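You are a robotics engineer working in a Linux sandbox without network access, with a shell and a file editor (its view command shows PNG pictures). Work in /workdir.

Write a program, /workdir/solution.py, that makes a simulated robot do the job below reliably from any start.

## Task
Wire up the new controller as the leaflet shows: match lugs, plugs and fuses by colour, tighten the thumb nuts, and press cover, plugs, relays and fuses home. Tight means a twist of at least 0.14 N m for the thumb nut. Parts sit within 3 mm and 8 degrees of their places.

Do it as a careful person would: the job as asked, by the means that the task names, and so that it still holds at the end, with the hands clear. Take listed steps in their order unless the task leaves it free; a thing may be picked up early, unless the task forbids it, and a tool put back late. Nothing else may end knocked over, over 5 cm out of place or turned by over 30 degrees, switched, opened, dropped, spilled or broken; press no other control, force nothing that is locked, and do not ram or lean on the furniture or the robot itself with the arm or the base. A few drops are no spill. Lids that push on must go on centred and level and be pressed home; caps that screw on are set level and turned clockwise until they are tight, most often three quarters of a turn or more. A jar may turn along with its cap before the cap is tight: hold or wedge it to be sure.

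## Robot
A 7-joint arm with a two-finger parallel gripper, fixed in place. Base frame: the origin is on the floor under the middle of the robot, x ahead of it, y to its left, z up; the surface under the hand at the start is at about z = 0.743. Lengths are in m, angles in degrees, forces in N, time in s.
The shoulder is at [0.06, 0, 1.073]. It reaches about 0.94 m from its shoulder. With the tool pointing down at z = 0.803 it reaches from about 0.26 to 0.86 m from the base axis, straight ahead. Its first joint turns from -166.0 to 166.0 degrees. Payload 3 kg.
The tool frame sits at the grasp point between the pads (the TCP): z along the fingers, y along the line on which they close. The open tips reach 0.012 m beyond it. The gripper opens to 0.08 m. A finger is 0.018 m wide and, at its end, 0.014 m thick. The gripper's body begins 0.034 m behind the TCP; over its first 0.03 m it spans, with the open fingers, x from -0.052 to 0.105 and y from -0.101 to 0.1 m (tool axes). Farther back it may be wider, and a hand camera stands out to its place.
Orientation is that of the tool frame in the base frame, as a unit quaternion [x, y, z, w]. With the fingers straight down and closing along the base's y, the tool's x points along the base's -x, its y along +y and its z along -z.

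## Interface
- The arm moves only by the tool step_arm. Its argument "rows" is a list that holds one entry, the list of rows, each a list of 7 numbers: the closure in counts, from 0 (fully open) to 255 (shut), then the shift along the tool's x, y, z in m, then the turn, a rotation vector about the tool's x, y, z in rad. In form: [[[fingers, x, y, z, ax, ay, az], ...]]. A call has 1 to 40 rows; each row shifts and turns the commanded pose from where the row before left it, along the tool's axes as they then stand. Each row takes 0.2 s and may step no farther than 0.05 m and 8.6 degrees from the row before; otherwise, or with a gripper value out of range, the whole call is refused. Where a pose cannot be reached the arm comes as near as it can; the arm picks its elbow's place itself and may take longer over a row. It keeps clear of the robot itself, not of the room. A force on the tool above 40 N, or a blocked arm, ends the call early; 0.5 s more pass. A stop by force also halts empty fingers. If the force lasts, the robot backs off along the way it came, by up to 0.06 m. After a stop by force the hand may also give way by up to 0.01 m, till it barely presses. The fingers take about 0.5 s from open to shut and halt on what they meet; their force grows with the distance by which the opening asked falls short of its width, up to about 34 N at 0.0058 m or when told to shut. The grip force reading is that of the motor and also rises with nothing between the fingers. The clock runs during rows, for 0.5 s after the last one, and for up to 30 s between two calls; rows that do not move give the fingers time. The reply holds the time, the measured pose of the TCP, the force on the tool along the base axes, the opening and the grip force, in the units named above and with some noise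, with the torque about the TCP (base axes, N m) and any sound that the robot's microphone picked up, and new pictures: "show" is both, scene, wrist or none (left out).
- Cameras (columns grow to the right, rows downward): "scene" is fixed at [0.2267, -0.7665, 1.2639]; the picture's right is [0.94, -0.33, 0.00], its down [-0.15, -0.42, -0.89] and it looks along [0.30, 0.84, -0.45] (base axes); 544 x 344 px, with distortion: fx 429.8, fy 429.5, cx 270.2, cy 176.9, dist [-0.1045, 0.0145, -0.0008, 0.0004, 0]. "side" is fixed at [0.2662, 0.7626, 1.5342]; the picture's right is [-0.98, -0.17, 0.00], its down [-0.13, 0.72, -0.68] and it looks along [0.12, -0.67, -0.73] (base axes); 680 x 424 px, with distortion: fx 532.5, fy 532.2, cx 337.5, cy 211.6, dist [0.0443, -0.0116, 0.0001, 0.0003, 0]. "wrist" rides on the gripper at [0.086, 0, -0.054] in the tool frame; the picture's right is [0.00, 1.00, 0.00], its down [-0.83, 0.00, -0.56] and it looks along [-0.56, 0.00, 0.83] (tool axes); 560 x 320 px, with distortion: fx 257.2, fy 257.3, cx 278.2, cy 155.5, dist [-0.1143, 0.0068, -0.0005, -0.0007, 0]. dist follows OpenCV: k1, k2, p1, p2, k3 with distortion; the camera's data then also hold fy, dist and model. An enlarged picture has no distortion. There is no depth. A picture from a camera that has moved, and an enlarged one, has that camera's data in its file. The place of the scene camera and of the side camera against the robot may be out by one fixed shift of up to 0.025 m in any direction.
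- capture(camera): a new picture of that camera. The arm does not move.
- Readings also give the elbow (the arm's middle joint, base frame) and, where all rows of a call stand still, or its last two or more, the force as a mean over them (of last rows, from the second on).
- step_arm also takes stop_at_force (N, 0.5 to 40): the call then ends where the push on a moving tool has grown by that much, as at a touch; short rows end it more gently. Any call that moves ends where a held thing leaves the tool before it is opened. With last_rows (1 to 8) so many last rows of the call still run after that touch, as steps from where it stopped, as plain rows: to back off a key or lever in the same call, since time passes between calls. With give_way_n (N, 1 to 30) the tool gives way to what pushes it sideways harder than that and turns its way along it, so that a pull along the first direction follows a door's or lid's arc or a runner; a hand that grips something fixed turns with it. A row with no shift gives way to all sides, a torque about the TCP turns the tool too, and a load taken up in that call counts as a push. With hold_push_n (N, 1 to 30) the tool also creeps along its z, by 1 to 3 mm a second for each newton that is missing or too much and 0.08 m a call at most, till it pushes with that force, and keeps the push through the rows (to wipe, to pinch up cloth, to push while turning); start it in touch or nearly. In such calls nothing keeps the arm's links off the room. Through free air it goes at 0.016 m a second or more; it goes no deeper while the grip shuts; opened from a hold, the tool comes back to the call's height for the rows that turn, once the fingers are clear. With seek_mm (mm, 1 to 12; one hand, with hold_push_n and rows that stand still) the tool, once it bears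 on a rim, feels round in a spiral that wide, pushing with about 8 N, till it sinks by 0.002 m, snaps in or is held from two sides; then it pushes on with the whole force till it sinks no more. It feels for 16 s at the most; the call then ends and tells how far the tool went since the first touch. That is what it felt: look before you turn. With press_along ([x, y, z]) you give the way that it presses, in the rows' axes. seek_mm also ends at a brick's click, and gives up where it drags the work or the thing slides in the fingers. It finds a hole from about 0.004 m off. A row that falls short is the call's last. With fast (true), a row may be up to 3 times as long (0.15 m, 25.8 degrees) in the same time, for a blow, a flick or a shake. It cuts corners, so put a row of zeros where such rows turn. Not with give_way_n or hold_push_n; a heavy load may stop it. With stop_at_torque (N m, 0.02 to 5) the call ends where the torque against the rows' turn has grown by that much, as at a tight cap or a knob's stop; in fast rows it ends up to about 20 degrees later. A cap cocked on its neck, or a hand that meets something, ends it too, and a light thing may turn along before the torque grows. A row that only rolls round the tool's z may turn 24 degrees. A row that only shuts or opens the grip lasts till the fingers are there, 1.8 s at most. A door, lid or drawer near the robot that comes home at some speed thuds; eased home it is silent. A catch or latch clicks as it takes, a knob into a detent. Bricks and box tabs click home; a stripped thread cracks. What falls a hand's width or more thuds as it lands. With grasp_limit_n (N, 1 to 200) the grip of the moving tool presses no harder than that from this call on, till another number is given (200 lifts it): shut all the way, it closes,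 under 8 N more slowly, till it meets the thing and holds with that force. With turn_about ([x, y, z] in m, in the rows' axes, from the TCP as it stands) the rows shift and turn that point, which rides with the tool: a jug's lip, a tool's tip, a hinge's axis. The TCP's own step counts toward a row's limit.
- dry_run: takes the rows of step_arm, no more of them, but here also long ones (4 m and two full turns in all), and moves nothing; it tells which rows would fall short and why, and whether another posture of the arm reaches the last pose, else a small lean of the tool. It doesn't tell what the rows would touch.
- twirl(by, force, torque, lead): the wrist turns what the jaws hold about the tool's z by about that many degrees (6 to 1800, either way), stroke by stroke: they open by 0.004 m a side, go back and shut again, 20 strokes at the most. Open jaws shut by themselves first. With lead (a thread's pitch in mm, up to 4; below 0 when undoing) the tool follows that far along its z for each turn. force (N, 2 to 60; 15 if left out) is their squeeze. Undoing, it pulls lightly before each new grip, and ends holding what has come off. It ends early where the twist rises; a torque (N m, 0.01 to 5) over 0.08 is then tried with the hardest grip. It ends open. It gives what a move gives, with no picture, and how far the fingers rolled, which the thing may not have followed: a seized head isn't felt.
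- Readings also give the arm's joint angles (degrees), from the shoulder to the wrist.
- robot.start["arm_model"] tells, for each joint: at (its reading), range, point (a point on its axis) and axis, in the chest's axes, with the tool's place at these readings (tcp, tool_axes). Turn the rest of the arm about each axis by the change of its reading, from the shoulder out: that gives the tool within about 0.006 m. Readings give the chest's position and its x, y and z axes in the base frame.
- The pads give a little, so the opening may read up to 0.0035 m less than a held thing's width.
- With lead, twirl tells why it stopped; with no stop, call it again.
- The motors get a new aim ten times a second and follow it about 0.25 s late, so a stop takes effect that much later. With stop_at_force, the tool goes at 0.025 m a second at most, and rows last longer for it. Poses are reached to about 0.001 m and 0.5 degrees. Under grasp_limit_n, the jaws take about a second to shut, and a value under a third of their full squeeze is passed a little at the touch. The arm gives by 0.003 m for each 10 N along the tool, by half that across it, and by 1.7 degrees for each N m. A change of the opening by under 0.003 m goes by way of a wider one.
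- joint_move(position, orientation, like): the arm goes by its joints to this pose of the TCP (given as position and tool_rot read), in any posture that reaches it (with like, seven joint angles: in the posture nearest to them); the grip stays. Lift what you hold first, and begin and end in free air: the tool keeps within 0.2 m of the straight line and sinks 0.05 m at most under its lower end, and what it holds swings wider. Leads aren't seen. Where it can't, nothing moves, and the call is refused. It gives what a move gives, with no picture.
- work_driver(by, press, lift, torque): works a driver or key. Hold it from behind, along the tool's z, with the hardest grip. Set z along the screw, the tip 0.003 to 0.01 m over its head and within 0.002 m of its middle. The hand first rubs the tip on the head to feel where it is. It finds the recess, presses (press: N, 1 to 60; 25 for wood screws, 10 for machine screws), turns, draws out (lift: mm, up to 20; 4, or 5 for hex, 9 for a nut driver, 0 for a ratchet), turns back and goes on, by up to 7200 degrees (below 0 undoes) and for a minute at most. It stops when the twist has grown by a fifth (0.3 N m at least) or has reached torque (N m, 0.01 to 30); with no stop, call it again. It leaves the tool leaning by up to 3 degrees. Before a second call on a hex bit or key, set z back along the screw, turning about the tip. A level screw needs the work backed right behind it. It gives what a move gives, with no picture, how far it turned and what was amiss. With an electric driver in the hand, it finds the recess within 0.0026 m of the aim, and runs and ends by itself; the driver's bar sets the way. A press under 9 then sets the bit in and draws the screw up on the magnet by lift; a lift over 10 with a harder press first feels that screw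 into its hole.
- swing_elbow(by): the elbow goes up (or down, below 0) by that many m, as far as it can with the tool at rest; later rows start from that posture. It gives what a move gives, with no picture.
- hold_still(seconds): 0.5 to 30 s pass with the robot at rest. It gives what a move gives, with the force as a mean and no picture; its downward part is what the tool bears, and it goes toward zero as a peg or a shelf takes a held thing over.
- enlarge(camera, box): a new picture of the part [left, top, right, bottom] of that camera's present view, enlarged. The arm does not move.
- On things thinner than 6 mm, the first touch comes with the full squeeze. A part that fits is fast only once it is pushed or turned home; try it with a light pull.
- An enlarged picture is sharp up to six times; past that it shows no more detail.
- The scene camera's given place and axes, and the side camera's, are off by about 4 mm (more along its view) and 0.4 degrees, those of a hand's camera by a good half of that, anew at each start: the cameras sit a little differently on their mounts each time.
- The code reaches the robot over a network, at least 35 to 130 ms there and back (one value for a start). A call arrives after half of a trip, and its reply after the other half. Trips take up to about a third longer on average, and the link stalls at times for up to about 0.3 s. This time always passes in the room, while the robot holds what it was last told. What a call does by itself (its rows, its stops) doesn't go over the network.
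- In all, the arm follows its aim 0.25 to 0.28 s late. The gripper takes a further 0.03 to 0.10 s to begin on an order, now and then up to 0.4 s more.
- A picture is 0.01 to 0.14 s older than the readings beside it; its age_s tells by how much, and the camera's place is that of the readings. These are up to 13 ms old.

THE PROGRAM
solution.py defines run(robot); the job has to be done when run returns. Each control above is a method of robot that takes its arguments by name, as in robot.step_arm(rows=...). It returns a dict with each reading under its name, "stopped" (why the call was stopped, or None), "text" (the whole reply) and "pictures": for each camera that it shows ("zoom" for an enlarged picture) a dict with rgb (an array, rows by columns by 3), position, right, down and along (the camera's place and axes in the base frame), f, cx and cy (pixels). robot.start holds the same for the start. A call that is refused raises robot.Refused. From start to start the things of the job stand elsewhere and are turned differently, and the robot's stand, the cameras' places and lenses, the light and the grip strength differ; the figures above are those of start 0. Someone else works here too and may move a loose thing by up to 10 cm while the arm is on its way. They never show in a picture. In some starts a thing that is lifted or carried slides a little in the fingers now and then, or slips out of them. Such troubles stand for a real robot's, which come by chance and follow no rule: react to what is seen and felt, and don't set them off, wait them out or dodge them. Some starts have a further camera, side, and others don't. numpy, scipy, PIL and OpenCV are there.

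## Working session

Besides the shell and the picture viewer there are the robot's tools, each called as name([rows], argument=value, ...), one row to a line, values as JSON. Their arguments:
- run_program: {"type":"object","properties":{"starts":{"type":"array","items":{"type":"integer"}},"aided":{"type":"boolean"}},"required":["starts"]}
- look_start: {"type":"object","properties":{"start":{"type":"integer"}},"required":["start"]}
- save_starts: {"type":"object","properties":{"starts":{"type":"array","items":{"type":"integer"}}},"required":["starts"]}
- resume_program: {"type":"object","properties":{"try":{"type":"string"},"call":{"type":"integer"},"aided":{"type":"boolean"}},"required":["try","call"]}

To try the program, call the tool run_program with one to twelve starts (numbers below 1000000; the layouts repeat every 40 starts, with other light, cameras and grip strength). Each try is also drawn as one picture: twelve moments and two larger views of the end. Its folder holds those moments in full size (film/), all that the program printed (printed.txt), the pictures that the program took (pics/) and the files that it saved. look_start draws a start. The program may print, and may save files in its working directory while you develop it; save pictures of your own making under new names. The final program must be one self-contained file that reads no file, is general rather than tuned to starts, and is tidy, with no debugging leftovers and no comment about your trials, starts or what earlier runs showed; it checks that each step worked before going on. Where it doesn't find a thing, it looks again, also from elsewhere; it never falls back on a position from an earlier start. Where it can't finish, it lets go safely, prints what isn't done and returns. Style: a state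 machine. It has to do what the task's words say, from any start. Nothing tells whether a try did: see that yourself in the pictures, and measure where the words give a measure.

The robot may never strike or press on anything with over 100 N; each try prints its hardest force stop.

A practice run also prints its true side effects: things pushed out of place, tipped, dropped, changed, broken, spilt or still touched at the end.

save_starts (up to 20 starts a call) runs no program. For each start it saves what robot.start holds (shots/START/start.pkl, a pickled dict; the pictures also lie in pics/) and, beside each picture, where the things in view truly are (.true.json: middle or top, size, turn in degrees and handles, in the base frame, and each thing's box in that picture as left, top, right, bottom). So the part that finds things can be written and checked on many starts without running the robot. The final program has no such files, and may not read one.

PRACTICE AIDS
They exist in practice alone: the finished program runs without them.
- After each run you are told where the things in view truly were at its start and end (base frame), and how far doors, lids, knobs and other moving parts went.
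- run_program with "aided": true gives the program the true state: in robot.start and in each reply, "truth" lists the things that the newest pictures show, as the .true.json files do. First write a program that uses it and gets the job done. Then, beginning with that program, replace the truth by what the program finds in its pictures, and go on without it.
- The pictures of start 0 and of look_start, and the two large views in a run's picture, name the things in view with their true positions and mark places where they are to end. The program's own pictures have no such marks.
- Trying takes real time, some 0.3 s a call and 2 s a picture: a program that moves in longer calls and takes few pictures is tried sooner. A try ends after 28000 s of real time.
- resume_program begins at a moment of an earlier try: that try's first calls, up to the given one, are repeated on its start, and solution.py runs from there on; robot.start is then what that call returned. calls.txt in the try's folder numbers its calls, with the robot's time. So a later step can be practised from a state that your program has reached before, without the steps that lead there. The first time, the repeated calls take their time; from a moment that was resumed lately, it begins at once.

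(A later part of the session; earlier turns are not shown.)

```bash
cd /workdir; cat src/50_kinds.py | head -c 29500
```

```text
# --------------------------------------------------------------------------- the parts and how each goes in

CLEARING = (120, 190)


def best_fit(fits):
    return max(fits, key=lambda found: found[1])


def upright(pose):
    """The pose of a part that looks the same from below, with its upper side up."""
    return pose if pose[2, 2] >= 0 else pose @ turn(X, 180)


class Part:
    """A loose part, what is known of it, and its seat."""

    faces = []
    tumbles = is_keyed = False
    symmetries = [np.eye(4)]
    lookalikes = [np.eye(4)]
    tumbled_lookalikes = []
    nests = []
    stances = []
    most_roll = 0.0
    most_slope = 0.2
    most_lean = 12.0
    slack = (3, 3, 0.7, 4, 4, 8)
    field = 100.0
    survey_lean = -3.0
    carrying_height = 75.0
    caution = {}
    way_in = (0, 0, 14)
    side_play = [0]
    check_yaws = (0, 70)

    LEAST_QUALITY, SURE_QUALITY = 0.5, 0.68

    def __init__(self, name, colour, seat, relies_on=()):
        self.name, self.colour, self.seat, self.relies_on = name, colour, seat, relies_on
        self.done = self.was_put_in = self.is_fast = self.is_kinked = False
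        self.last_seen = self.lost_at = self.coil = None
        self.tried_hands = []
        self.setbacks = self.misses = self.times_moved = self.times_in_the_way = 0

    def middle(self, pose):
        return apply(pose, (self.shape.corners.min(axis=0) + self.shape.corners.max(axis=0)) / 2)

    # ---- finding it

    def likely_spots(self):
        return ([] if self.last_seen is None else [self.last_seen[:2]]) + self.haunts

    def can_be_at(self, points):
        return True

    def identify(self, arm, terrain, rough, wide):
        """The part's pose from closer looks at a sighting, or None if it is something else, and the views taken."""
        if not self.tumbles:
            if not arm.is_at(wide.hand):
                arm.travel(wide.hand)
            view = arm.look(rough[:3, 3], 1.3 * self.field)
            pose, quality = self.lying_pose(view, rough)
            if quality < 0.25 or (quality > self.SURE_QUALITY and not self.setbacks) or not self.tumbled_lookalikes:
                return pose if quality > self.LEAST_QUALITY else None, [view]
            rough = pose if quality > self.LEAST_QUALITY else rough
        views, found = [], [(rough, 0.0)]
        for view in self.views_from_around(arm, terrain, apply(rough, self.blob.corners.mean(axis=0))):
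            views.append(view)
            if len(views) > 1:
                found.append(self.any_pose_in(views, found[-1][0] if found[-1][1] > self.LEAST_QUALITY else rough))
                if found[-1][1] < 0.38 or (found[-1][1] > 0.7 and not self.is_keyed):
                    break
        pose, quality = found[-1] if found[-1][1] > self.LEAST_QUALITY or best_fit(found)[1] < 0.62 else best_fit(found)
        return pose if quality > self.LEAST_QUALITY else None, views

    def lying_pose(self, view, rough):
        """The pose and its quality from one view, for a part that lies about level."""
        pose, quality = best_fit(fit(self.shape, rough @ twin, [view], self.slack, FAR_REACHES) for twin in self.lookalikes)
        return pose, quality * (colour_share(self, view, pose) > 0.2)

    def views_from_around(self, arm, terrain, point):
        for roll in (-60, 50, 160):
            with contextlib.suppress(Setback):
                hands = [arm.outlook(point, arm.bearing(point) + roll, lean, 155) for lean in (-5, 8, 20)]
                arm.travel(next((hand for hand in hands if terrain.in_sight(point, (hand @ CAMERA)[:3, 3])), hands[-1]))
                yield arm.look(point, 150)

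    def any_pose_in(self, views, rough):
        """The pose and its quality from views from several sides, however the part may lie."""
        centre = shift(self.blob.corners.mean(axis=0))
        poses = np.vstack([scattered([rough @ centre], 2500, spread) for spread in ((4, 4, 6, 120, 120, 120), (6, 6, 5, 10, 10, 60))])
        outlines = climb(self, views, poses @ inverse(centre), (2.5, 2.5, 2.5, 10, 10, 10), 4.0, 10)
        if outlines[0][1] < 0.3:
            return rough, 0.0
        poses = scattered([pose @ twin for pose, _ in [*outlines, (rough, 0)] for twin in self.tumbled_lookalikes],
                          600 // len(self.tumbled_lookalikes), (3, 3, 3, 10, 10, 14))
        found = climb(self, views, poses, (1.5, 1.5, 1.5, 5, 5, 5), 2.5, 20, by_edges=True)

        def merit(pose):
            return 1.5 * lettering_score(self.faces, pose, views) - self.is_sunk(pose)

        twins = sorted((found[0][0] @ twin for twin in self.tumbled_lookalikes), key=merit, reverse=True)[:12]
        best = max((fit(self.shape, twin, views, LOOSE_SLACK) for twin in twins), key=lambda f: f[1] + merit(f[0]))
        closer, _ = climb(self, views, scattered([best[0]], 6, (1, 1, 1, 2, 2, 2)), (1, 1, 1, 3, 3, 3), 1.2, 6, by_edges=True)[0]
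        pose, quality = best_fit([best, *(fit(self.shape, guess, views, LOOSE_SLACK) for guess in (best[0], closer))])
        return pose, 0.0 if self.is_sunk(pose) else min(quality, 0.25 + silhouette_scores(self, views, pose[None], 1.5)[0])

    def is_sunk(self, pose):
        """Whether the pose is impossible because it lies in the bench or in something fixed."""
        corners, middle = apply(pose, self.shape.corners), apply(pose, self.blob.corners.mean(axis=0, keepdims=True))
        floor = 0 if PLATE.depth(corners * (1, 1, 0) - Z).max() < 0 else TABLE
        return corners[:, 2].min() < floor - 3 or min(BOARD.depth(middle), TRAY.depth(middle)) < 0

    def lies_under(self, other, pose, wide, terrain):
        return False

    def way_from_under(self, others, pose, wide, terrain):
        return None

    # ---- moving it

    def pinch_cost(self, hands):
        return 0.0

    def times_tried(self, hands):
        """How often the hand has been at about each of these poses to move the part."""
        return sum((np.abs(hands - tried)[..., :3, :] * (3, 3, 3, 0.15) < 1).all(axis=(-1, -2)) for tried in self.tried_hands)

    def stopovers(self, planner, pose, aside):
        """Goals on the free bench, the cheaper the more easily the part can go on to its seat from there.

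        The part may be set down a little tilted, so that it tips into its stance.
        """
        goals = []
        for spot in planner.terrain.free_spots(CLEARING, 2, 38, 3):
            for stance, yaw in itertools.product(self.stances, range(0, 360, 30)):
                place = shift(spot) @ turn(Z, yaw)
                onward = planner.to_seat(planner.grips(place @ self.shape.resting(stance)))
                cost = planner.DETOUR + (0.4 * onward[0].cost if onward else 15 - 8 * stance[2, 2]) + CHANCE.uniform(0, 0.5)
                goals += [Goal(cost + 0.3 * norm(tilt), place @ self.shape.resting(turn(tilt, 1) @ stance), None, False)
                          for tilt in (0 * X, 15 * X, -15 * X, 15 * Y, -15 * Y)]
        return goals

    def ease(self, arm, held):
        """Makes the part easier to handle later on, before it is set down at a stopover."""

    def refuge(self, terrain, pose):
        """Where to put the part back if, taken from this pose, it does not go in."""
        spots = terrain.free_spots(CLEARING, 1, 38, 3) if self.tumbles else []
        return shift(spots[0]) @ self.shape.resting(pose) if spots else pose

    def depth_below_top(self, grip):
        """How far below the part's highest point the fingertips get."""
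        return max(0.0, apply(grip.hand @ grip.held, self.shape.corners)[:, 2].max() - grip.hand[2, 3] + 15)

    def pose_in_hand(self, arm, held):
        """Where the part now sits between the fingers; it may have slid."""
        pads, expected = arm.pose @ shift(0, 0, 6), arm.pose @ held
        view = arm.look(self.middle(expected), self.field)

        def fitted(guess):
            return fit(self.shape, guess, [view], (1, 0.3, 1, 1.5, 3, 1), pivot=pads)

        def slid(way):
            return likeliest(self.shape, [pads @ shift(by * way) @ turn(Y, pitch) @ inverse(pads) @ expected
                                          for by in np.linspace(-14, 14, 49) for pitch in range(-56, 57, 2)], view)

        pose, quality = fitted(expected)
        across = unit(np.cross(Y, apply(inverse(pads), view.eye) - apply(inverse(pads), self.middle(expected))))
        other, other_quality = best_fit(fitted(fitted(slid(apply(turn(Y, angle), across)))[0]) for angle in (0, 36, 72, 108, 144))
        return inverse(arm.pose) @ (other if other_quality > max(quality + 0.1, 0.55) else pose)

    # ---- putting it in

    def entry(self, pose):
        """The pose just before the part goes in."""
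        return shift(self.way_in) @ pose

    def is_near_seat(self, point):
        return point is not None and norm((point - self.seat[:3, 3])[:2]) < 30

    def still_to_go(self, pose):
        return float((pose - self.seat)[:3, 3] @ unit(self.way_in))

    def is_engaged(self, pose):
        """Whether the part is some way into its seat."""
        aside = norm(np.cross((pose - self.seat)[:3, 3], unit(self.way_in)))
        return aside < 2.5 and self.still_to_go(pose) < norm(self.way_in) - 1

    def install(self, arm, held):
        """Presses the part into its seat until it holds against a light pull."""
        outward, arm.has_snapped = unit(self.way_in), False
        for force in (25, 28, 30):
            if force < 30 and self.is_engaged(arm.pose @ held):
                arm.press(-outward, force)
            else:
                arm.settle(self.entry(self.seat) @ inverse(held))
                arm.seek(-outward, force)
            self.is_fast = (arm.has_snapped or self.still_to_go(arm.pose @ held) < 3) and arm.is_held_back(outward)
            if self.is_fast:
                return arm.let_go(6)
        raise Setback("it does not go in")

    def look_at_seat(self, arm, yaw=0):
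        """The part's pose if it is seen at its seat, else None, and the view."""
        point = self.middle(self.seat)
        arm.travel(arm.outlook(point, yaw, -10, 150))
        view = arm.look(point, self.field)
        poses = [shift(short * unit(self.way_in) + aside * Y) @ self.seat
                 for aside in self.side_play for short in np.arange(-2, 12, 0.5)]
        pose, quality = fit(self.shape, likeliest(self.shape, poses, view), [view],
                            (*(0.3 + np.abs(unit(self.way_in))), 1, 1, 1), (1.0, 0.7, 0.5, 0.45))
        return pose if quality > 0.45 else None, view

    def is_home(self, pose):
        return self.is_fast and self.is_engaged(pose) and self.still_to_go(pose) < 2.2 and gap(pose, self.seat)[1] < 5


class Wired(Part):
    """A part on one of the controller's wires."""

    reach = 190.0
    caution = {"stop_at_force": 10}

    def likely_spots(self):
        return ([] if self.last_seen is None else [(0.6 * self.last_seen + 0.4 * OUTLET)[:2]]) + self.haunts

    def can_be_at(self, points):
        return (points[..., 0] > -12) & (points[..., 0] < 335) & (np.linalg.norm(points - OUTLET, axis=-1) < 320)

    def identify(self, arm, terrain, rough, wide):
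        pose, views = super().identify(arm, terrain, rough, wide)
        if pose is None or not self.can_be_at(pose[:3, 3]):
            return None, views
        self.coil = wrap(180 - heading(pose[:3, 0]))
        return upright(pose), views

    def stopovers(self, planner, pose, aside):
        """Goals a little way towards the seat or, for a part that is in the way, at its place in the fan of wires."""
        here = pose[:3, 3]
        onward = (100, self.seat[1, 3], here[2]) - here
        near = OUTLET + apply(turn(Z, self.fan_angle), self.reach * X) if aside else here + unit(onward) * min(norm(onward), 70)
        wanted = self.coil + aside * wrap(self.fan_angle - 180)
        turns = {np.clip(wanted, -most, most) for most in (0, 45, 90, 150, 220)}
        goals = [Goal(planner.DETOUR + 0.03 * norm(spot - near) + np.interp(abs(wanted - turned), (0, 120, 420), (0, 2.4, 24)),
                      shift(spot) @ turn(Z, heading(pose[:3, 0]) + turned) @ stance, turned, False)
                 for spot, stance, turned in itertools.product(planner.terrain.free_spots(near, 6, 26, 6), self.stances, turns)]
        return [goal for goal in goals if self.wire_needed(goal.pose) < max(self.reach - 5, self.wire_needed(pose))]

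    def wire_needed(self, pose):
        return norm(apply(pose, -25 * X) - OUTLET)


class Lug(Wired):
    shape, blob, thickness = LUG, Shape([box(26, 10, 10)], spacing=3), 11.0
    rests = [shift(0, 0, 5.5)]
    lookalikes = [np.eye(4), turn(Z, 180)]
    tumbled_lookalikes = [turn(Z, yaw) @ turn(X, roll) for yaw in (0, 180) for roll in range(0, 180, 30)]
    haunts = [(150, 150), (260, 130)]
    holds = [*(Hold((24, 11.2, 8), side * Y, [lean], [(-11 if lean else -9.5, 0, 5.2)], cost=1.5 * (side > 0))
               for side in (-1, 1) for lean in (-10, 0, 10)),
             *both_ways((24, 11.2, 8), Y, range(-40, 41, 20), [(x, 0, 4) for x in (-12, 0, 12)], final=False),
             *both_ways((25.8, 11.2, 8), Y, (-15, 0, 15), [(-15, 0, 4), (-17.5, 0, 4)], final=False),
             *both_ways(((-35, -19), 9, 4.6), Y, (-15, 0, 15), [(-27, 0, 4)], cost=6, final=False, width=4.6),
             *both_ways((24, 8, 10.8), Z, (0, 180), [(0, 0, 0)], cost=3, final=False),
             *both_ways(((21, 33), 15.2, 3.5), Y, [0], [(27, 0, 4.5)], cost=2, final=False)]
    most_slope = 0.7
    field = 125.0
    carrying_height = 46.0
    way_in = (-0.5, 0, 12)

    def __init__(self, colour):
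        self.stud = shift(0, STUDS[colour], RING_SEAT + 0.9)
        self.fan_angle, self.reach = 95 - 0.4 * STUDS[colour], 170.0 if colour == "black" else 210.0
        self.wire = np.empty((0, 3))
        super().__init__(f"{colour} lug", colour, self.on_stud())

    @property
    def stances(self):
        """A lug on its side is let go half rolled over: backwards or, if its twisted wire resists that, onwards."""
        return self.rests + [shift(0, 0, 38) @ turn(X, side * (130 if self.times_moved % 2 else 50)) for side in (-1, 1)]

    def on_stud(self, yaw=0.0, rise=0.0, roll=0.0):
        return lifted(self.stud, rise) @ turn(Z, 180 + yaw) @ turn(X, roll) @ shift(-RING)

    def identify(self, arm, terrain, rough, wide):
        pose, views = super().identify(arm, terrain, rough, wide)
        if pose is not None:
            self.wire, coil = follow_wire(wide, self.colour, pose)
            passing = apply(inverse(pose), self.wire[5:])
            is_looped = (LUG.depth(passing) < 3).any()
            # A wire that lies across the sleeve would wind round the fingers if its loop were undone.
            is_across = ((np.abs(passing[:, 0] + 8) < 12) & (np.abs(passing[:, 1]) < 2.2)).any()
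            self.coil = 90 + wrap(coil - 90) if is_across or abs(coil - 90) > (330 if is_looped else 230) else coil
            is_bent = is_looped or (self.coil < 45 and self.lost_at is None)
            self.is_kinked = (is_bent and self.times_moved < 2) or pose[2, 2] < 0.6
        return pose, views

    def lying_pose(self, view, rough):
        found = super().lying_pose(view, rough)
        return found if found[1] > self.SURE_QUALITY else best_fit([found, self.pose_by_ring([view], rough, [5.5], [0])])

    def any_pose_in(self, views, rough):
        found = super().any_pose_in(views, rough)
        return best_fit([found, self.pose_by_ring(views, rough, range(2, 21, 3), (-15, 0, 15))])

    def pose_by_ring(self, views, rough, heights, tilts):
        """Where the sleeve does not stand out from the wires around it, the lug is told by its ring."""
        xs, ys = rough[:2, 3, None] + np.arange(-50, 51, 1.25)
        places = np.array([[shift(place) for place in grid(xs, ys, [height])] for height in heights])
        scores = np.array([edge_scores(EYELET, views, level, 1.5) for level in places])
        best = scores.max(axis=0).reshape(len(xs), -1)
        peaks = np.argsort(-(best * (best == cv2.dilate(best, disc(7)))).ravel())[:12]
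        rings = [ring @ turn(Z, yaw) for ring in places[scores.argmax(axis=0)[peaks], peaks] for yaw in range(0, 360, 4)]
        poses = [ring @ turn(Y, pitch) @ turn(X, roll) @ shift(-RING) for ring in rings
                 if colour_share(self, views[0], ring @ shift(-RING)) > 0.4 for pitch, roll in itertools.product(tilts, tilts)]
        guesses = climb(self, views, np.array([rough, *poses]), (1, 1, 0.3 * len(tilts), 7, 7, 3), 1.5, 16, by_edges=True)
        fits = [fit(LUG, guess, views, LOOSE_SLACK if len(views) > 1 else self.slack) for guess, _ in guesses[:5]]
        return best_fit((pose, quality * (quality > 0.55 and colour_share(self, views[0], pose) > 0.5 and self.can_be_at(pose[:3, 3])))
                        for pose, quality in fits)

    def comes_before(self, other):
        """Whether the other part is a lug farther along the row of studs; the wires of those lie on top."""
        return isinstance(other, Lug) and other.stud[1, 3] > self.stud[1, 3]

    def open_stretch(self, pose):
        """Points along the lug and its wire, between the terminal block and the bundle at the controller."""
        line = np.vstack([apply(pose, np.linspace(RING, -13 * X, 10)), self.wire])
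        line = np.linspace(line[:-1], line[1:], 4, endpoint=False).reshape(-1, 3)
        return line[(np.linalg.norm(line - OUTLET, axis=1) > 80) & (line[:, 0] > 50)]

    def lies_under(self, other, pose, wide, terrain):
        """Whether another lug, or its wire, lies across this one."""
        line = self.open_stretch(pose)
        if not self.comes_before(other) or not len(line):
            return False
        covered = wide.sample(wide.project([line]), colour_map(wide, other.colour))[0] > 0.6
        for sleeve, score in sightings(other, wide, terrain)[:1]:
            covered |= (score > 0.6) & (np.abs(apply(inverse(sleeve), line)[:, :2]) < (16, 3)).all(axis=1)
        return covered.sum() >= 3

    def way_from_under(self, others, pose, wide, terrain):
        """The level direction in which the wire slips out from under another lug's ring, if one may rest on it."""
        line = self.open_stretch(pose)
        for sleeve, score in (found for other in filter(self.comes_before, others) for found in sightings(other, wide, terrain)[:1]):
            if score > 0.45 and (np.abs(apply(inverse(sleeve), line)[:, :2]) < (40, 7)).all(axis=1).any():
                return unit(min((line - sleeve[:3, 3]) * (1, 1, 0), key=norm))
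        return None

    def pinch_cost(self, hands):
        """High for the hand's poses at which a loop of the wire would get between the fingers or under them."""
        local = np.abs((self.wire[4:] - hands[:, None, :3, 3]) @ hands[:, :3, :3])
        return np.max(ramp(local[..., 0], 14, 11) * np.interp(local[..., 1], (10, 15, 22, 26), (12, 4, 4, 0)), axis=1, initial=0)

    def stopovers(self, planner, pose, aside):
        """A lug that has slipped off its stud is only drawn back a little, out from between the barriers."""
        in_lane = [Goal(planner.DETOUR - 4, shift(12, 0, 1) @ self.seat, None, False)] * bool(gap(pose, self.seat)[0] < 20)
        return in_lane + super().stopovers(planner, pose, aside)

    def ease(self, arm, held):
        """Pulls a kinked wire just taut, which straightens it, and bends one back that pushes the lug past its stud."""
        begin, pose = arm.aim, arm.pose @ held
        outward = unit((pose[:3, 3] - OUTLET) * (1, 1, 0))
        if self.is_kinked and angle_between(pose[:3, 0], outward) < 45:
            arm.touch(shift(60 * outward + 25 * Z) @ begin, 4, step=4)
        elif self.is_near_seat(pose[:3, 3]):
            arm.touch(shift(min(45, 10 * self.setbacks), 0, 0) @ begin, 4, step=4)
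        arm.move(begin, step=10)

    def is_engaged(self, pose):
        return False

    def install(self, arm, held):
        """Lowers the ring over the stud."""
        self.coil, self.wire, self.is_kinked = 0.0, np.empty((0, 3)), False
        arm.settle(self.entry(self.seat) @ inverse(held))
        for _ in range(2):
            arm.seek(-Z, 5)
            if apply(arm.pose @ held, RING)[2] < RING_SEAT + 5:
                return arm.let_go(8, X)
        raise Setback("the ring does not go over the stud")

    def view_of_stud(self, arm, yaw):
        point = apply(self.stud, (20, 0, 4))
        arm.travel(arm.outlook(point, yaw, 12, 160), height=70)
        return arm.look(point, 145)

    def look_at_seat(self, arm, yaw=0):
        view = self.view_of_stud(arm, yaw)
        return self.pose_near_stud(view), view

    def pose_near_stud(self, view):
        """The lug's pose if the view shows it loosely on its stud or beside that."""
        guesses = [likeliest(LUG, [self.on_stud(*way) for way in grid(range(-50, 51), range(0, 11, 2), [roll])], view)
                   for roll in range(-45, 46, 15)]
        found = best_fit(fit(LUG, guess, [view], (1, 1, 1.5, 8, 8, 3), pivot=self.stud) for guess in guesses)
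        if found[1] < 0.6:
            shifts = np.array([shift(step) for step in grid(range(-20, 31), range(-22, 23), [0])])
            guesses = [likeliest(LUG, shifts @ self.on_stud(yaw, 2), view) for yaw in range(-40, 41, 5)]
            found = best_fit([found, *(fit(LUG, guess, [view], (2, 2, 1, 8, 8, 4)) for guess in guesses)])
        return found[0] if found[1] > 0.55 else None

    def is_home(self, pose):
        ring = apply(pose, RING)
        return norm((ring - self.stud[:3, 3])[:2]) < 2.8 and ring[2] < STUD_TOP + 1

    def turned(self, arm):
        """By how much the lug is turned under its nut, or None if it is not seen there."""
        screens = [(NUT, lifted(self.stud, 1))]
        for yaw in (0, 70):
            view = self.view_of_stud(arm, yaw)
            guess = likeliest(SHANK, [self.on_stud(angle) for angle in range(-45, 46)], view, screens)
            pose, quality = fit(SHANK, guess, [view], (0.7, 0.7, 0.3, 1, 1, 2), (1.4, 1.0, 0.7, 0.5, 0.45), self.stud, screens)
            if quality > 0.45 and self.is_home(pose):
                return heading(-pose[:3, 0])
        return None

    def straighten(self, arm, turned):
        """Dips an edge of the shut fingertips beside the sleeve and rakes the sleeve into line."""
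        side, y = np.sign(turned), self.stud[1, 3]
        edge = np.array([8.8 * side, 0, 12.2])
        hand = hand_pose((41.5, y + 40 * np.sin(np.radians(turned)) + 10 * side, 19), 90, -25 * side) @ shift(-edge)
        arm.travel(lifted(hand, 14), height=75, opening=1)
        arm.touch(hand, 6)
        for _ in range(4):
            beyond = side * (apply(arm.pose, edge)[1] - y) - 7.1
            if beyond < 0.6 or arm.touch(shift(0, -side * (beyond + 0.3), 0) @ arm.aim, 25):
                break
        arm.move(shift(0, 2 * side, 0) @ arm.pose, shift(0, 2 * side, 30) @ arm.pose, step=10)


class Plug(Wired):
    shape, thickness = PLUG, 20.0
    blob = Shape([Solid(np.vstack([box(22, 20, 12).corners, box((9, 21), 15, 8).corners]))], spacing=4)
    rests = stances = [shift(0, 0, 6.4)]
    lookalikes = tumbled_lookalikes = [np.eye(4), shift(10, 0, 0) @ turn(Z, 180)]
    haunts = [(160, -200)]
    holds = [Hold((20, 20, 11), -Y, (-15, 0, 15), [(-1, 0, 4.5)]),
             Hold((20, 20, 11), Y, (-15, 0, 15), [(-1, 0, 4.5)], cost=1.5),
             *both_ways((20, 20, 11), Y, range(-40, 41, 20), [(x, 0, 4) for x in (-10, 0, 10)], final=False)]
    most_lean = 17.0
    way_in = (13, 0, 0)

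    def __init__(self, colour):
        super().__init__(f"{colour} plug", colour, shift(68.7, PLUG_SOCKETS[colour], 15.4) @ turn(Z, 180))
        self.fan_angle = -183 - 0.5 * PLUG_SOCKETS[colour]
        self.survey_lean = 26.0 if colour == "white" else 10.0


class Nut(Part):
    shape, blob, thickness = NUT, Shape([Solid(np.vstack([circle(10.5, z, 12) for z in (6, 19.7)]))], spacing=5), 21.0
    rests = [np.eye(4), shift(0, 0, 10.3) @ turn(Y, 90)]
    stances = [turn(Y, angle) for angle in (0, 90, -90)]
    symmetries = [turn(Z, angle) for angle in range(0, 360, 15)]
    tumbled_lookalikes = [np.eye(4), shift(0, 0, 25.7) @ turn(X, 180)]
    haunts = [(-30, 200), (-30, -50)]
    holds = [Hold((14, 20.6, (6, 19.7)), Y, [0], [(0, 0, 21.2)]),
             Hold((14, 20.6, (6, 19.7)), Y, range(0, 360, 10), [(0, 0, 13)], final=False),
             Hold((12, 12, (0, 20)), Z, [-90], [(0, 0, 10)], cost=1, final=False)]
    slack = (3, 3, 1, 0.5, 0.5, 0.01)
    field = 80.0
    way_in = (0, 0, 10)

    SNUG, TIGHT = 0.1, 0.14
    CLEAR, LIGHT_HOLD = 27.5, 18.5

    def __init__(self, lug, relies_on):
        super().__init__(f"thumb nut on the {lug.colour} stud", "black", lifted(lug.stud, 0.9), relies_on)
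        self.lug = lug

    def hand(self, yaw):
        """Where the hand turns the nut, with the fingertips above the towers."""
        return hand_pose((*self.seat[:2, 3], 45.2 if abs(self.seat[1, 3]) > 80 else 43.8), yaw)

    def install(self, arm, held):
        """Screws the nut down, and straightens the lug under it."""
        if not self.is_engaged(arm.pose @ held):
            self.start_thread(arm, held)
        self.run_down(arm)
        for _ in range(4):
            self.tighten(arm)
            turned = self.lug.turned(arm)
            if turned is None:
                raise Setback("the lug is not seen lying flat under it")
            if abs(turned) < 4.5:
                self.is_fast = True
                return
            self.lug.straighten(arm, turned)
            arm.travel(lifted(self.hand(0), 12), height=58, opening=self.CLEAR)
        raise Setback("the lug under it stays askew")

    def start_thread(self, arm, held):
        """Sets the nut on the stud and turns it until it holds against a light pull."""
        def spun(hand, by):
            return [self.seat @ turn(Z, angle) @ inverse(self.seat) @ hand for angle in np.linspace(0, by, 2 + int(abs(by) / 8))[1:]]

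        hand = self.entry(self.seat) @ inverse(held)
        for attempt in range(3):
            arm.roll_to(-175)
            hand = spun(hand, wrap(arm.attitude(arm.pose)[1] - arm.attitude(hand)[1]))[-1]
            arm.move(lifted(hand, 4), step=8)
            arm.settle(hand)
            arm.touch(lifted(hand, -7), 6)
            if attempt or (arm.pose @ held)[2, 3] > STUD_TOP - 0.5:
                arm.seek(-Z, 5)
            arm.follow(*spun(arm.aim, arm.roll - 95), hold_push_n=4)
            if arm.touch(lifted(arm.pose, 5), 9, step=1):
                return arm.move(lifted(arm.aim, -1))
            arm.move(at_least(arm.aim, hand[2, 3] + 6), step=5)
        raise Setback("its thread does not catch")

    def run_down(self, arm):
        """Spins the nut in long, light strokes until it is snug."""
        arm.stay(opening=self.CLEAR)
        arm.settle(self.hand(arm.attitude(arm.pose)[1]))
        for _ in range(12):
            if arm.roll_to(-185):
                arm.settle(self.hand(arm.attitude(arm.pose)[1]))
            arm.stay(opening=self.LIGHT_HOLD)
            if arm.width < self.LIGHT_HOLD + 0.6:
                raise Setback("the fingers do not find it on the stud")
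            snug = arm.roll_to(100, stop_at_torque=self.SNUG)
            arm.stay(opening=self.CLEAR)
            if snug:
                return

    def tighten(self, arm):
        """Turns slowly with the hardest grip until the twist is passed twice running, by as much as the grip allows."""
        for excess in (0.08, 0.06, 0.04, 0.03, 0.02, 0.02):
            arm.roll_to(-60)
            arm.settle(self.hand(arm.attitude(arm.pose)[1]))
            arm.stay(opening=self.LIGHT_HOLD)
            arm.stay(opening=0)
            tight = all("torque" in str(arm.follow(arm.aim @ turn(Z, by), sweep=3, stop_at_torque=self.TIGHT + excess))
                        for by in (115, 40))
            arm.stay(opening=self.CLEAR)
            if tight:
                return arm.move(lifted(arm.aim, 20), step=10)
        raise Setback("it does not get tight")


class Cover(Part):
    shape, blob, thickness = COVER, Shape([box(242, 44, (-3, 0))], spacing=8), 44.0
    rests = [shift(0, 0, 24)]
    symmetries = [np.eye(4), turn(Z, 180)]
    haunts = [(210, 360)]
    holds = [Hold(((x - 9, x + 9), 44, (-17, -5)), Y, (-20, -10, 0, 10, 20), [(x, 0, -3)], cost=abs(x) / 10)
             for x in range(-40, 41, 5)]
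    most_lean = 22.0
    slack = (4, 4, 1, 1, 1, 3)
    field = 330.0
    carrying_height = 84.0
    way_in = (0, 0, 12)
    side_play = np.linspace(-15, 15, 61)
    check_yaws = (0, 12)

    def __init__(self):
        super().__init__("cover", "yellow", shift(0, 0, 45.6) @ turn(Z, 90))

    def identify(self, arm, terrain, rough, wide):
        """Only its ends tell how high it lies and where along its length, so it is looked at from its side."""
        (pose, quality), views = self.lying_pose(wide, rough), []
        yaw = min(heading(pose[:3, 1]), heading(-pose[:3, 1]), key=lambda yaw: abs(wrap(yaw - arm.bearing(pose[:3, 3]))))
        lengthwise = np.array([shift(by * X) for by in np.arange(-70, 70, 0.5)])
        for lean in (5, 40):
            if quality < 0.25 or colour_share(self, wide, pose) < 0.35:
                return None, views
            arm.travel(arm.outlook(pose[:3, 3], yaw, lean, 250))
            view = arm.look(pose[:3, 3], 400)
            views.append(view)
            ray = unit(view.eye - pose[:3, 3])
            pose, _ = fit(COVER, likeliest(COVER, slides(view, 20) @ pose, view), [view], self.slack, FAR_REACHES)
            
```

```bash
cd /workdir; cat src/50_kinds.py | tail -c +29400; cat src/45_plan.py; cat src/42_terrain.py
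```

```text
COVER, likeliest(COVER, slides(view, 20) @ pose, view), [view], self.slack, FAR_REACHES)
            guesses = [likeliest(COVER, shift(by * ray) @ pose @ lengthwise, view) for by in range(-30, 31, 5)]
            pose, quality = best_fit(fit(COVER, guess, views, LOOSE_SLACK, FAR_REACHES) for guess in guesses)
        return pose if quality > self.LEAST_QUALITY else None, views


class Relay(Part):
    shape, faces, blob, thickness = RELAY, RELAY_FACES, Shape([box(29, 29, 28.5)], spacing=6), 29.0
    tumbles = is_keyed = True
    rests = [shift(0, 0, z) for z in (14.5, 25, 30)]
    nests = [shift(nest) @ shift(0, 0, 14.5) for nest in RELAY_NESTS]
    stances = [np.eye(4)] + [turn(axis, angle) for axis in (X, Y) for angle in (-90, 90)]
    tumbled_lookalikes = [turn(v, 1) for v in Rotation.create_group("O").as_rotvec(degrees=True)]
    haunts = [(0, 290)]
    holds = [hold for axis in (X, Y) for hold in both_ways((30.4, 28.2, 28), axis, range(0, 360, 5), [(0, 0, 2)])]
    most_roll, most_lean = 8.0, 53.0
    carrying_height = 85.0

    def __init__(self, number):
        super().__init__(f"relay {number + 1}", "black", shift(RELAY_SOCKETS[number]) @ shift(0, 0, 14.8))


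class Fuse(Part):
    shape, faces, blob, thickness = FUSE, FUSE_FACES, Shape([box(29, 8, 22)], spacing=4), 13.0
    tumbles = True
    rests = [shift(0, 0, 27), shift(0, 0, 4.5) @ turn(X, 90), shift(0, 0, 14) @ turn(X, 45), shift(0, 0, 14) @ turn(Y, 90)]
    nests = [shift(nest) @ shift(0, 0, 12) for nest in FUSE_NESTS]
    stances = [turn(X, 90), turn(Y, 90), turn(X, 180)]
    symmetries = [np.eye(4), turn(Z, 180)]
    tumbled_lookalikes = [np.eye(4), turn(X, 180)]
    haunts = [(0, 190)]
    holds = [*both_ways((29, 8, 22), X, range(0, 360, 5), [(0, 0, 1), (0, 0, 6)]),
             *both_ways((29, 8.4, 22), Y, range(0, 360, 10), [(0, 0, 5)]),
             *both_ways((24, 2.5, (-23, 11)), Z, range(0, 360, 15), [(0, 0, -6)], cost=2, final=False)]
    most_roll, most_lean = 8.0, 53.0
    carrying_height = 85.0

    def __init__(self, colour):
        super().__init__(f"{colour} fuse", colour, shift(FUSE_HOLDERS[colour]) @ shift(0, 0, 11.5) @ turn(Z, 90))
# --------------------------------------------------------------------------- choosing a grip

# hand: the hand's pose; held: where the part will sit in the hand; doubt: by how much more its width may be off.
Grip = collections.namedtuple("Grip", "cost hand held width doubt opening final")
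# turned: by how much the hand should turn on the way so that a wire uncoils, or None.
Goal = collections.namedtuple("Goal", "cost pose turned is_seat")
Route = collections.namedtuple("Route", "cost grip goal")


def lean_of(hands):
    return np.degrees(np.arccos(np.clip(-hands[..., 2, 2], -1, 1)))


class Hold:
    """The grips on one portion of a part that close along one axis: at some angles about it, with the pads at some points.

    A hold that is not final serves only to bring the part to a place where it is easier to take.
    """

    def __init__(self, portion, axis, angles, pads, cost=0.0, final=True, width=None):
        self.points = grid(*[np.linspace(*span(extent), 9) for extent in portion])
        extent = np.ptp(self.points, axis=0)
        self.width = width or float(extent @ np.abs(axis))
        self.area = extent.prod() / (extent @ np.abs(axis))
        ways = [apply(turn(axis, angle), Y if axis[2] else -Z) for angle in angles]
        self.hands = np.array([frame(pad, np.cross(axis, way), way) @ shift(0, 0, -3) for way in ways for pad in pads])
        self.cost, self.final = cost, final


def both_ways(portion, axis, *details, **options):
    return [Hold(portion, side * axis, *details, **options) for side in (-1, 1)]


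class Planner:
    """Finds a grip that is clear of everything and within reach, where the part lies and where it is to go."""

    LEAST_PAD_AREA = 28.0
    DETOUR = 8.0
    DRAG, RAKE = 32.0, 20.0

    def __init__(self, arm, terrain, part):
        self.arm, self.terrain, self.part = arm, terrain, part
        self.near, self.wide = terrain.relief(1), terrain.relief(3)
        self.known = {}

    def best_route(self, pose, aside):
        """Straight to the part's seat if that goes well; else, or if it is only in the way, to a stopover.

        Where room is short the fingers may close askew and, as a last resort, feel their way down among loose things.
        """
        routes, stopovers = [], None
        level, sloping = [(None, 0)], [(roll, 0) for roll in (0, -14, 14)]
        skewed = list(itertools.product((None, -14, 14), (-45, -30, -15, 15, 30, 45)))
        for slants, bold in ((level, False), (sloping, False), (skewed, False), (sloping + skewed, True)):
            if bold:
                if routes or not self.part.setbacks:
                    break
                self.near = cv2.dilate(self.terrain.fixed, disc(3))
            grips = self.grips(pose, slants)
            if not aside:
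                routes += self.to_seat(grips, self.part.coil)
            if grips and not any(route.cost < 4 + self.DETOUR for route in routes):
                stopovers = stopovers or self.part.stopovers(self, pose, aside)
                routes += self.route(grips, stopovers, 53)
            if any(route.cost < 12 + self.DETOUR for route in routes):
                break
        return min(routes, key=lambda route: route.cost, default=None)

    def to_seat(self, grips, turned=None):
        return self.route([grip for grip in grips if grip.final], [Goal(0.0, self.part.seat, turned, True)], self.part.most_lean)

    def strain(self, hand):
        """A cost that grows as the hand's pose brings a joint near its limit; infinite if it is out of reach."""
        key = tuple(np.rint(hand[:3] * (20, 20, 20, 0.1)).ravel())
            margin = min(self.arm.margin(hand), self.arm.margin(lifted(hand, 50)) + 2)
            self.known[key] = max(0.0, 20 - margin) / 8 if margin > 3 else np.inf

    def grips(self, pose, slants=((None, 0),)):
        """All ways to take the part at this pose. A slant is the closing line's slope (None: about level) and its skew."""
        return [grip for twin, hold, slant in itertools.product(self.part.symmetries, self.part.holds, slants)
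                for grip in self.grips_of_hold(pose @ twin, hold, *slant)]

    def grips_of_hold(self, pose, hold, roll, skew):
        across = (pose @ hold.hands[0])[:3, 1]
        slope = 90 - angle_between(across, Z)
        askew = slope - (np.clip(slope, -self.part.most_roll, self.part.most_roll) if roll is None else roll)
        aligned = placed(turn(Z, skew) @ turn(unit(np.cross(across, Z)), -askew) @ pose, pose[:3, 3])
        hands = aligned @ hold.hands
        hands = hands[lean_of(hands) < 53]
        if abs(askew) > 36 or not len(hands):
            return []
        body = apply(pose, hold.points)
        spanned, off_centre = np.full(len(hands), max(hold.width, np.ptp(body @ hands[0, :3, 1]))), np.zeros(len(hands))
        if skew:
            local = (np.vstack([body[::4], apply(pose, self.part.shape.points[::3])]) - hands[:, None, :3, 3]) @ hands[:, :3, :3]
            between = (np.abs(local[..., 0]) < 10.3) & (local[..., 2] < 13)
            left, right = (np.max(side * local[..., 1], axis=1, where=between, initial=0) for side in (-1, 1))
            spanned, off_centre = left + right, (right - left) / 2
        hands[:, :3, 3] += off_centre[:, None] * hands[:, :3, 1]
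        hands[:, 2, 3] += np.maximum(0, self.terrain.intrusion(self.near, hands, spanned + 3) + 0.9)
        crowding = np.clip(self.terrain.intrusion(self.wide, hands, spanned + 9), 0, 10)
        slack = 4 + sum(2.5 * (self.terrain.intrusion(self.near, hands, spanned + more) < 0) for more in (8, 12))
        local = (body - hands[:, None, :3, 3]) @ hands[:, :3, :3]
        area = hold.area * (ramp(np.abs(local[..., 0]), 10.3, 7.3) * ramp(np.abs(local[..., 2] - 3), 10.2, 8.2)).mean(axis=1)
        cost = hold.cost + 250 / (area + 1) + 0.3 * crowding + 0.15 * abs(askew) + 0.1 * abs(skew) + 0.03 * lean_of(hands)
        cost += self.part.pinch_cost(hands) + 4 * self.part.times_tried(hands)
        final = hold.final and not skew and (abs(askew) < 26 or self.part.tumbles)
        return [Grip(cost[i], hands[i], shift(0, off_centre[i], 0) @ inverse(hands[i]) @ aligned, hold.width,
                     0.3 * np.hypot(askew, skew), spanned[i] + slack[i], final)
                for i in np.flatnonzero(area > self.LEAST_PAD_AREA)]

    def route(self, grips, goals, most_lean):
        """The best pair of grip and goal, as a list of one route or none."""
        options = []
        holds = np.array([inverse(grip.held) for grip in grips]).reshape(-1, 4, 4)
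        openings = np.array([grip.width + 4 for grip in grips])
        for goal in goals:
            hands = goal.pose @ holds
            index = np.flatnonzero((lean_of(hands) < most_lean) & (np.abs(hands[:, 2, 1]) < self.part.most_slope))
            index = index[self.terrain.intrusion(self.terrain.fixed, hands[index], openings[index]) < (-0.5 if goal.is_seat else 2.5)]
            crowding = np.clip(self.terrain.intrusion(self.wide, hands[index], openings[index]) + 2, 0, 12)
            for i, cost in zip(index, goal.cost + 0.3 * crowding + 2 * lean_of(hands[index]) / most_lean):
                if goal.turned is not None:
                    cost += 14 * (abs(self.arm.attitude(hands[i])[1] - self.arm.attitude(grips[i].hand)[1] - goal.turned) > 150)
                options.append(Route(grips[i].cost + cost, grips[i], goal))
        best = Route(np.inf, None, None)
        for cost, grip, goal in sorted(options, key=lambda route: route.cost):
            if cost >= best.cost:
                break
            cost += self.strain(grip.hand) + self.strain(goal.pose @ inverse(grip.held))
            if cost < best.cost:
                best = Route(cost, grip, goal)
        return [best] if best.grip else []

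    def way_out(self, pose):
        """The level direction in which the part is most easily drawn towards open ground."""
        terrain, room = self.terrain, self.terrain.room(6)

        def hindrance(way):
            swept = apply(pose, self.part.shape.points[::4]) + np.linspace(4 * way, self.DRAG * way, 8)[:, None]
            blocked = terrain.read(terrain.fixed, swept) > swept[..., 2] + 1.5
            return 1000 * blocked.mean() - min(40, terrain.read(room, swept[-1].mean(axis=0))) + CHANCE.uniform(0, 5)

        return min(circle(1, 0, 16), key=hindrance)

    def rake(self, pose, way):
        """The hand's first and last pose for pushing the part about that way with an edge of the shut fingertips, or None."""
        corners = apply(pose, self.part.blob.corners)
        top = np.r_[corners[:, :2].mean(axis=0), corners[:, 2].max()]
        for depth, lean, angle in itertools.product((8, 6, 4), (0, 25, 45), sorted(range(-60, 61, 5), key=abs)):
            ahead = apply(turn(Z, angle), way)
            behind = ((top - corners) @ ahead).max() + 1.5 + depth * np.tan(np.radians(lean))
            hand = hand_pose(top - behind * ahead - depth * Z, heading(ahead), lean) @ shift(8.8, 0, -12.2)
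            stroke = np.linspace(hand, shift(self.RAKE * ahead) @ hand, 5)
            blocked = max(*self.terrain.intrusion(self.near, stroke[:1], 1), *self.terrain.intrusion(self.terrain.fixed, stroke, 1))
            if blocked < -0.5 and not self.part.times_tried(hand) and self.strain(hand) < 1.5:
                return hand, stroke[-1]
        return None

    def touch_point(self, pose, way):
        """The hand's pose with the shut fingertips on top of the part, from which they can draw it that way, or None."""
        corners = apply(pose, self.part.blob.corners)
        top = np.r_[corners[:, :2].mean(axis=0), corners[:, 2].max()]
        offsets = sorted(grid(range(-9, 10, 3), range(-9, 10, 3), [12.2]), key=lambda offset: norm(offset + 3 * way))
        hands = np.array([hand_pose(top + offset, yaw) for offset in offsets for yaw in range(0, 360, 15)])
        relief = cv2.dilate(self.terrain.fixed, disc(7))
        for by in np.linspace(0, self.DRAG, 5):
            hands = hands[self.terrain.intrusion(relief, shift(by * way) @ hands, 1) < -0.5]
        return next((hand for hand in hands if self.strain(hand) < 1.5), None)
# --------------------------------------------------------------------------- what stands on the bench

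def disc(diameter):
    return cv2.getStructuringElement(cv2.MORPH_ELLIPSE, (diameter, diameter))


class Terrain:
    """Heights over the bench on a millimetre grid: the bare ground, what is fixed, and loose things as last seen."""

    CORNER = np.array([-260, -520])
    SIZE = np.array([780, 1200])

    def __init__(self):
        self.ground = np.full(self.SIZE[::-1], TABLE, np.float32)
        self.stamp(self.ground, PLATE)
        self.loose = self.ground.copy()
        self.seen = np.zeros(self.ground.shape, bool)
        self.x, self.y = np.meshgrid(*[c + np.arange(n, dtype=np.float32) for c, n in zip(self.CORNER, self.SIZE)])
        self.fixed = self.built_on = self.open = None
        self.furnish([], None)

    def cells(self, points):
        return np.clip(np.rint(np.asarray(points)[..., :2] - self.CORNER), 0, self.SIZE - 1).astype(np.int32)

    def read(self, layer, points):
        cells = self.cells(points)
        return layer[cells[..., 1], cells[..., 0]]

    def stamp(self, layer, shape, pose=np.eye(4)):
        for solid in shape.solids:
            corners = apply(pose, solid.corners)
            inside = cv2.fillConvexPoly(np.zeros(layer.shape, np.uint8), cv2.convexHull(self.cells(corners)), 1) > 0
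            layer[inside] = np.maximum(layer[inside], corners[:, 2].max())

    def furnish(self, installed, lost_at):
        """Notes what is fixed. Loose parts are expected on top of that only around a point where one was lost."""
        self.fixed, taken = self.ground.copy(), self.ground.copy()
        for part in installed:
            self.stamp(taken, part.shape, part.seat)
        self.stamp(self.fixed, BOARD)
        self.stamp(self.fixed, LEAFLET)
        self.fixed = np.maximum(self.fixed, taken)
        self.built_on = self.fixed > self.ground
        self.stamp(self.fixed, TRAY)
        self.open = ~self.built_on & (self.x > BENCH_FRONT - 8) & (self.x < BENCH_BACK)
        if lost_at is not None:
            self.open |= (np.hypot(self.x - lost_at[0], self.y - lost_at[1]) < 70) & (taken == self.ground)

    def is_open(self, points):
        """Whether a loose part can lie there."""
        return self.read(self.open, points)

    def floor(self, point):
        return self.read(self.fixed if self.read(self.built_on, point) else self.ground, point)

    def in_sight(self, point, eye):
        """Whether nothing fixed stands between the eye and the near side of a thing at the point."""
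        line = np.linspace(point + 12 * unit((eye - point) * (1, 1, 0)), eye, 80)
        return (self.read(self.fixed, line) < np.maximum(line[:, 2], 15)).all()

    def heights_in(self, view, shape, pose):
        """The heights of the loose things in one view, told by their width; infinite where it shows nothing."""
        def pixels(above):
            return view.project(np.dstack([self.x, self.y, self.fixed + above]))

        others = np.ones(view.rgb.shape[:2], np.uint8)
        for solid in shape.solids if shape else []:
            cv2.fillConvexPoly(others, view.outline(apply(pose, solid.corners)), 0)
        for solid in BOARD.solids:
            if view.shows(solid.corners, -200).all():
                cv2.fillConvexPoly(others, view.outline(solid.corners), 0)
        others = cv2.erode(others, disc(2 * int(1 + 1.5 * view.f / view.eye[2]) + 1))
        black = body_map(view, "black", lettered=True) * others
        coloured = np.max([colour_map(view, colour) for colour in HUES], axis=0) * others
        bench, seam = self.x > BENCH_FRONT, np.abs(self.y - BENCH_SEAM) < 9
        height = np.zeros(self.ground.shape, np.float32)
        for tall, black_width, coloured_width in ((4.6, 3, 3), (11, 8, 7), (21, 15, 27), (30, 25, 60)):
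            low, high = pixels(0.3 * tall), pixels(0.85 * tall)
            for image, width, where in ((black, black_width, bench & (~seam | (tall > 20))), (coloured, coloured_width, True)):
                mask = (np.minimum(view.sample(low, image), view.sample(high, image)) > 0.58) & where
                height[cv2.morphologyEx(mask.astype(np.uint8), cv2.MORPH_OPEN, disc(width)) > 0] = tall
        height[(height > 10) & (self.fixed > 10)] = 29
        height[self.built_on] = 0
        flat = pixels(0)
        shown = ((flat >= 0) & (flat < np.minimum(view.size, view.centre + (9 * view.f, 0.22 * view.f)))).all(axis=2)
        return np.where(shown, height, np.inf)

    def survey(self, views, shape=None, pose=None):
        """Notes the loose things that the views show, all but the given one."""
        height = np.min([self.heights_in(view, shape, pose) for view in views], axis=0)
        shown = np.isfinite(height)
        self.loose[shown] = np.where(height > 0, self.fixed + height, self.ground)[shown]
        self.seen |= shown

    def relief(self, margin):
        """All heights, each spread sideways by the margin."""
        return cv2.dilate(np.maximum(self.fixed, self.loose), disc(2 * margin + 1))

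    def intrusion(self, relief, hands, openings):
        """How far each of the hand's poses would have to rise to be clear of the relief."""
        points = HAND_POINTS @ hands[:, :3, :3].transpose(0, 2, 1) + hands[:, None, :3, 3]
        points += HAND_SIDES[:, None] * (np.reshape(openings, (-1, 1)) / 2 * hands[:, :3, 1])[:, None]
        return (self.read(relief, points) - points[..., 2]).max(axis=1)

    def room(self, passable):
        """For each place, the distance to the bench's edge or to the nearest thing higher than `passable`."""
        free = (self.relief(0) < self.ground + passable) & (self.x > BENCH_FRONT)
        return cv2.distanceTransform(free.astype(np.uint8), cv2.DIST_L2, 5)

    def free_spots(self, near, count, least_room, passable):
        """Places on level ground close to a point, with nothing higher than `passable` around them."""
        brush = disc(2 * least_room - 15)
        usable = (cv2.dilate(self.ground, brush) == cv2.erode(self.ground, brush)) & (cv2.erode(self.seen.astype(np.uint8), brush) > 0)
        usable &= (self.x > BENCH_FRONT + 45) & (self.x < 300) & (self.y > -290) & (self.y < BENCH_SEAM - 40)
        room = self.room(passable)
        merit = 1000 + np.minimum(room, 2 * least_room) - 0.4 * np.hypot(self.x - near[0], self.y - near[1])
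        merit = np.where(usable & (room > least_room), merit, 0).astype(np.float32)
        spots = []
        while len(spots) < count and merit.max() > 0:
            row, column = np.unravel_index(merit.argmax(), merit.shape)
            spots.append(np.array([self.x[row, column], self.y[row, column], self.ground[row, column]], float))
            cv2.circle(merit, (int(column), int(row)), 50, 0.0, -1)
        return spots
```

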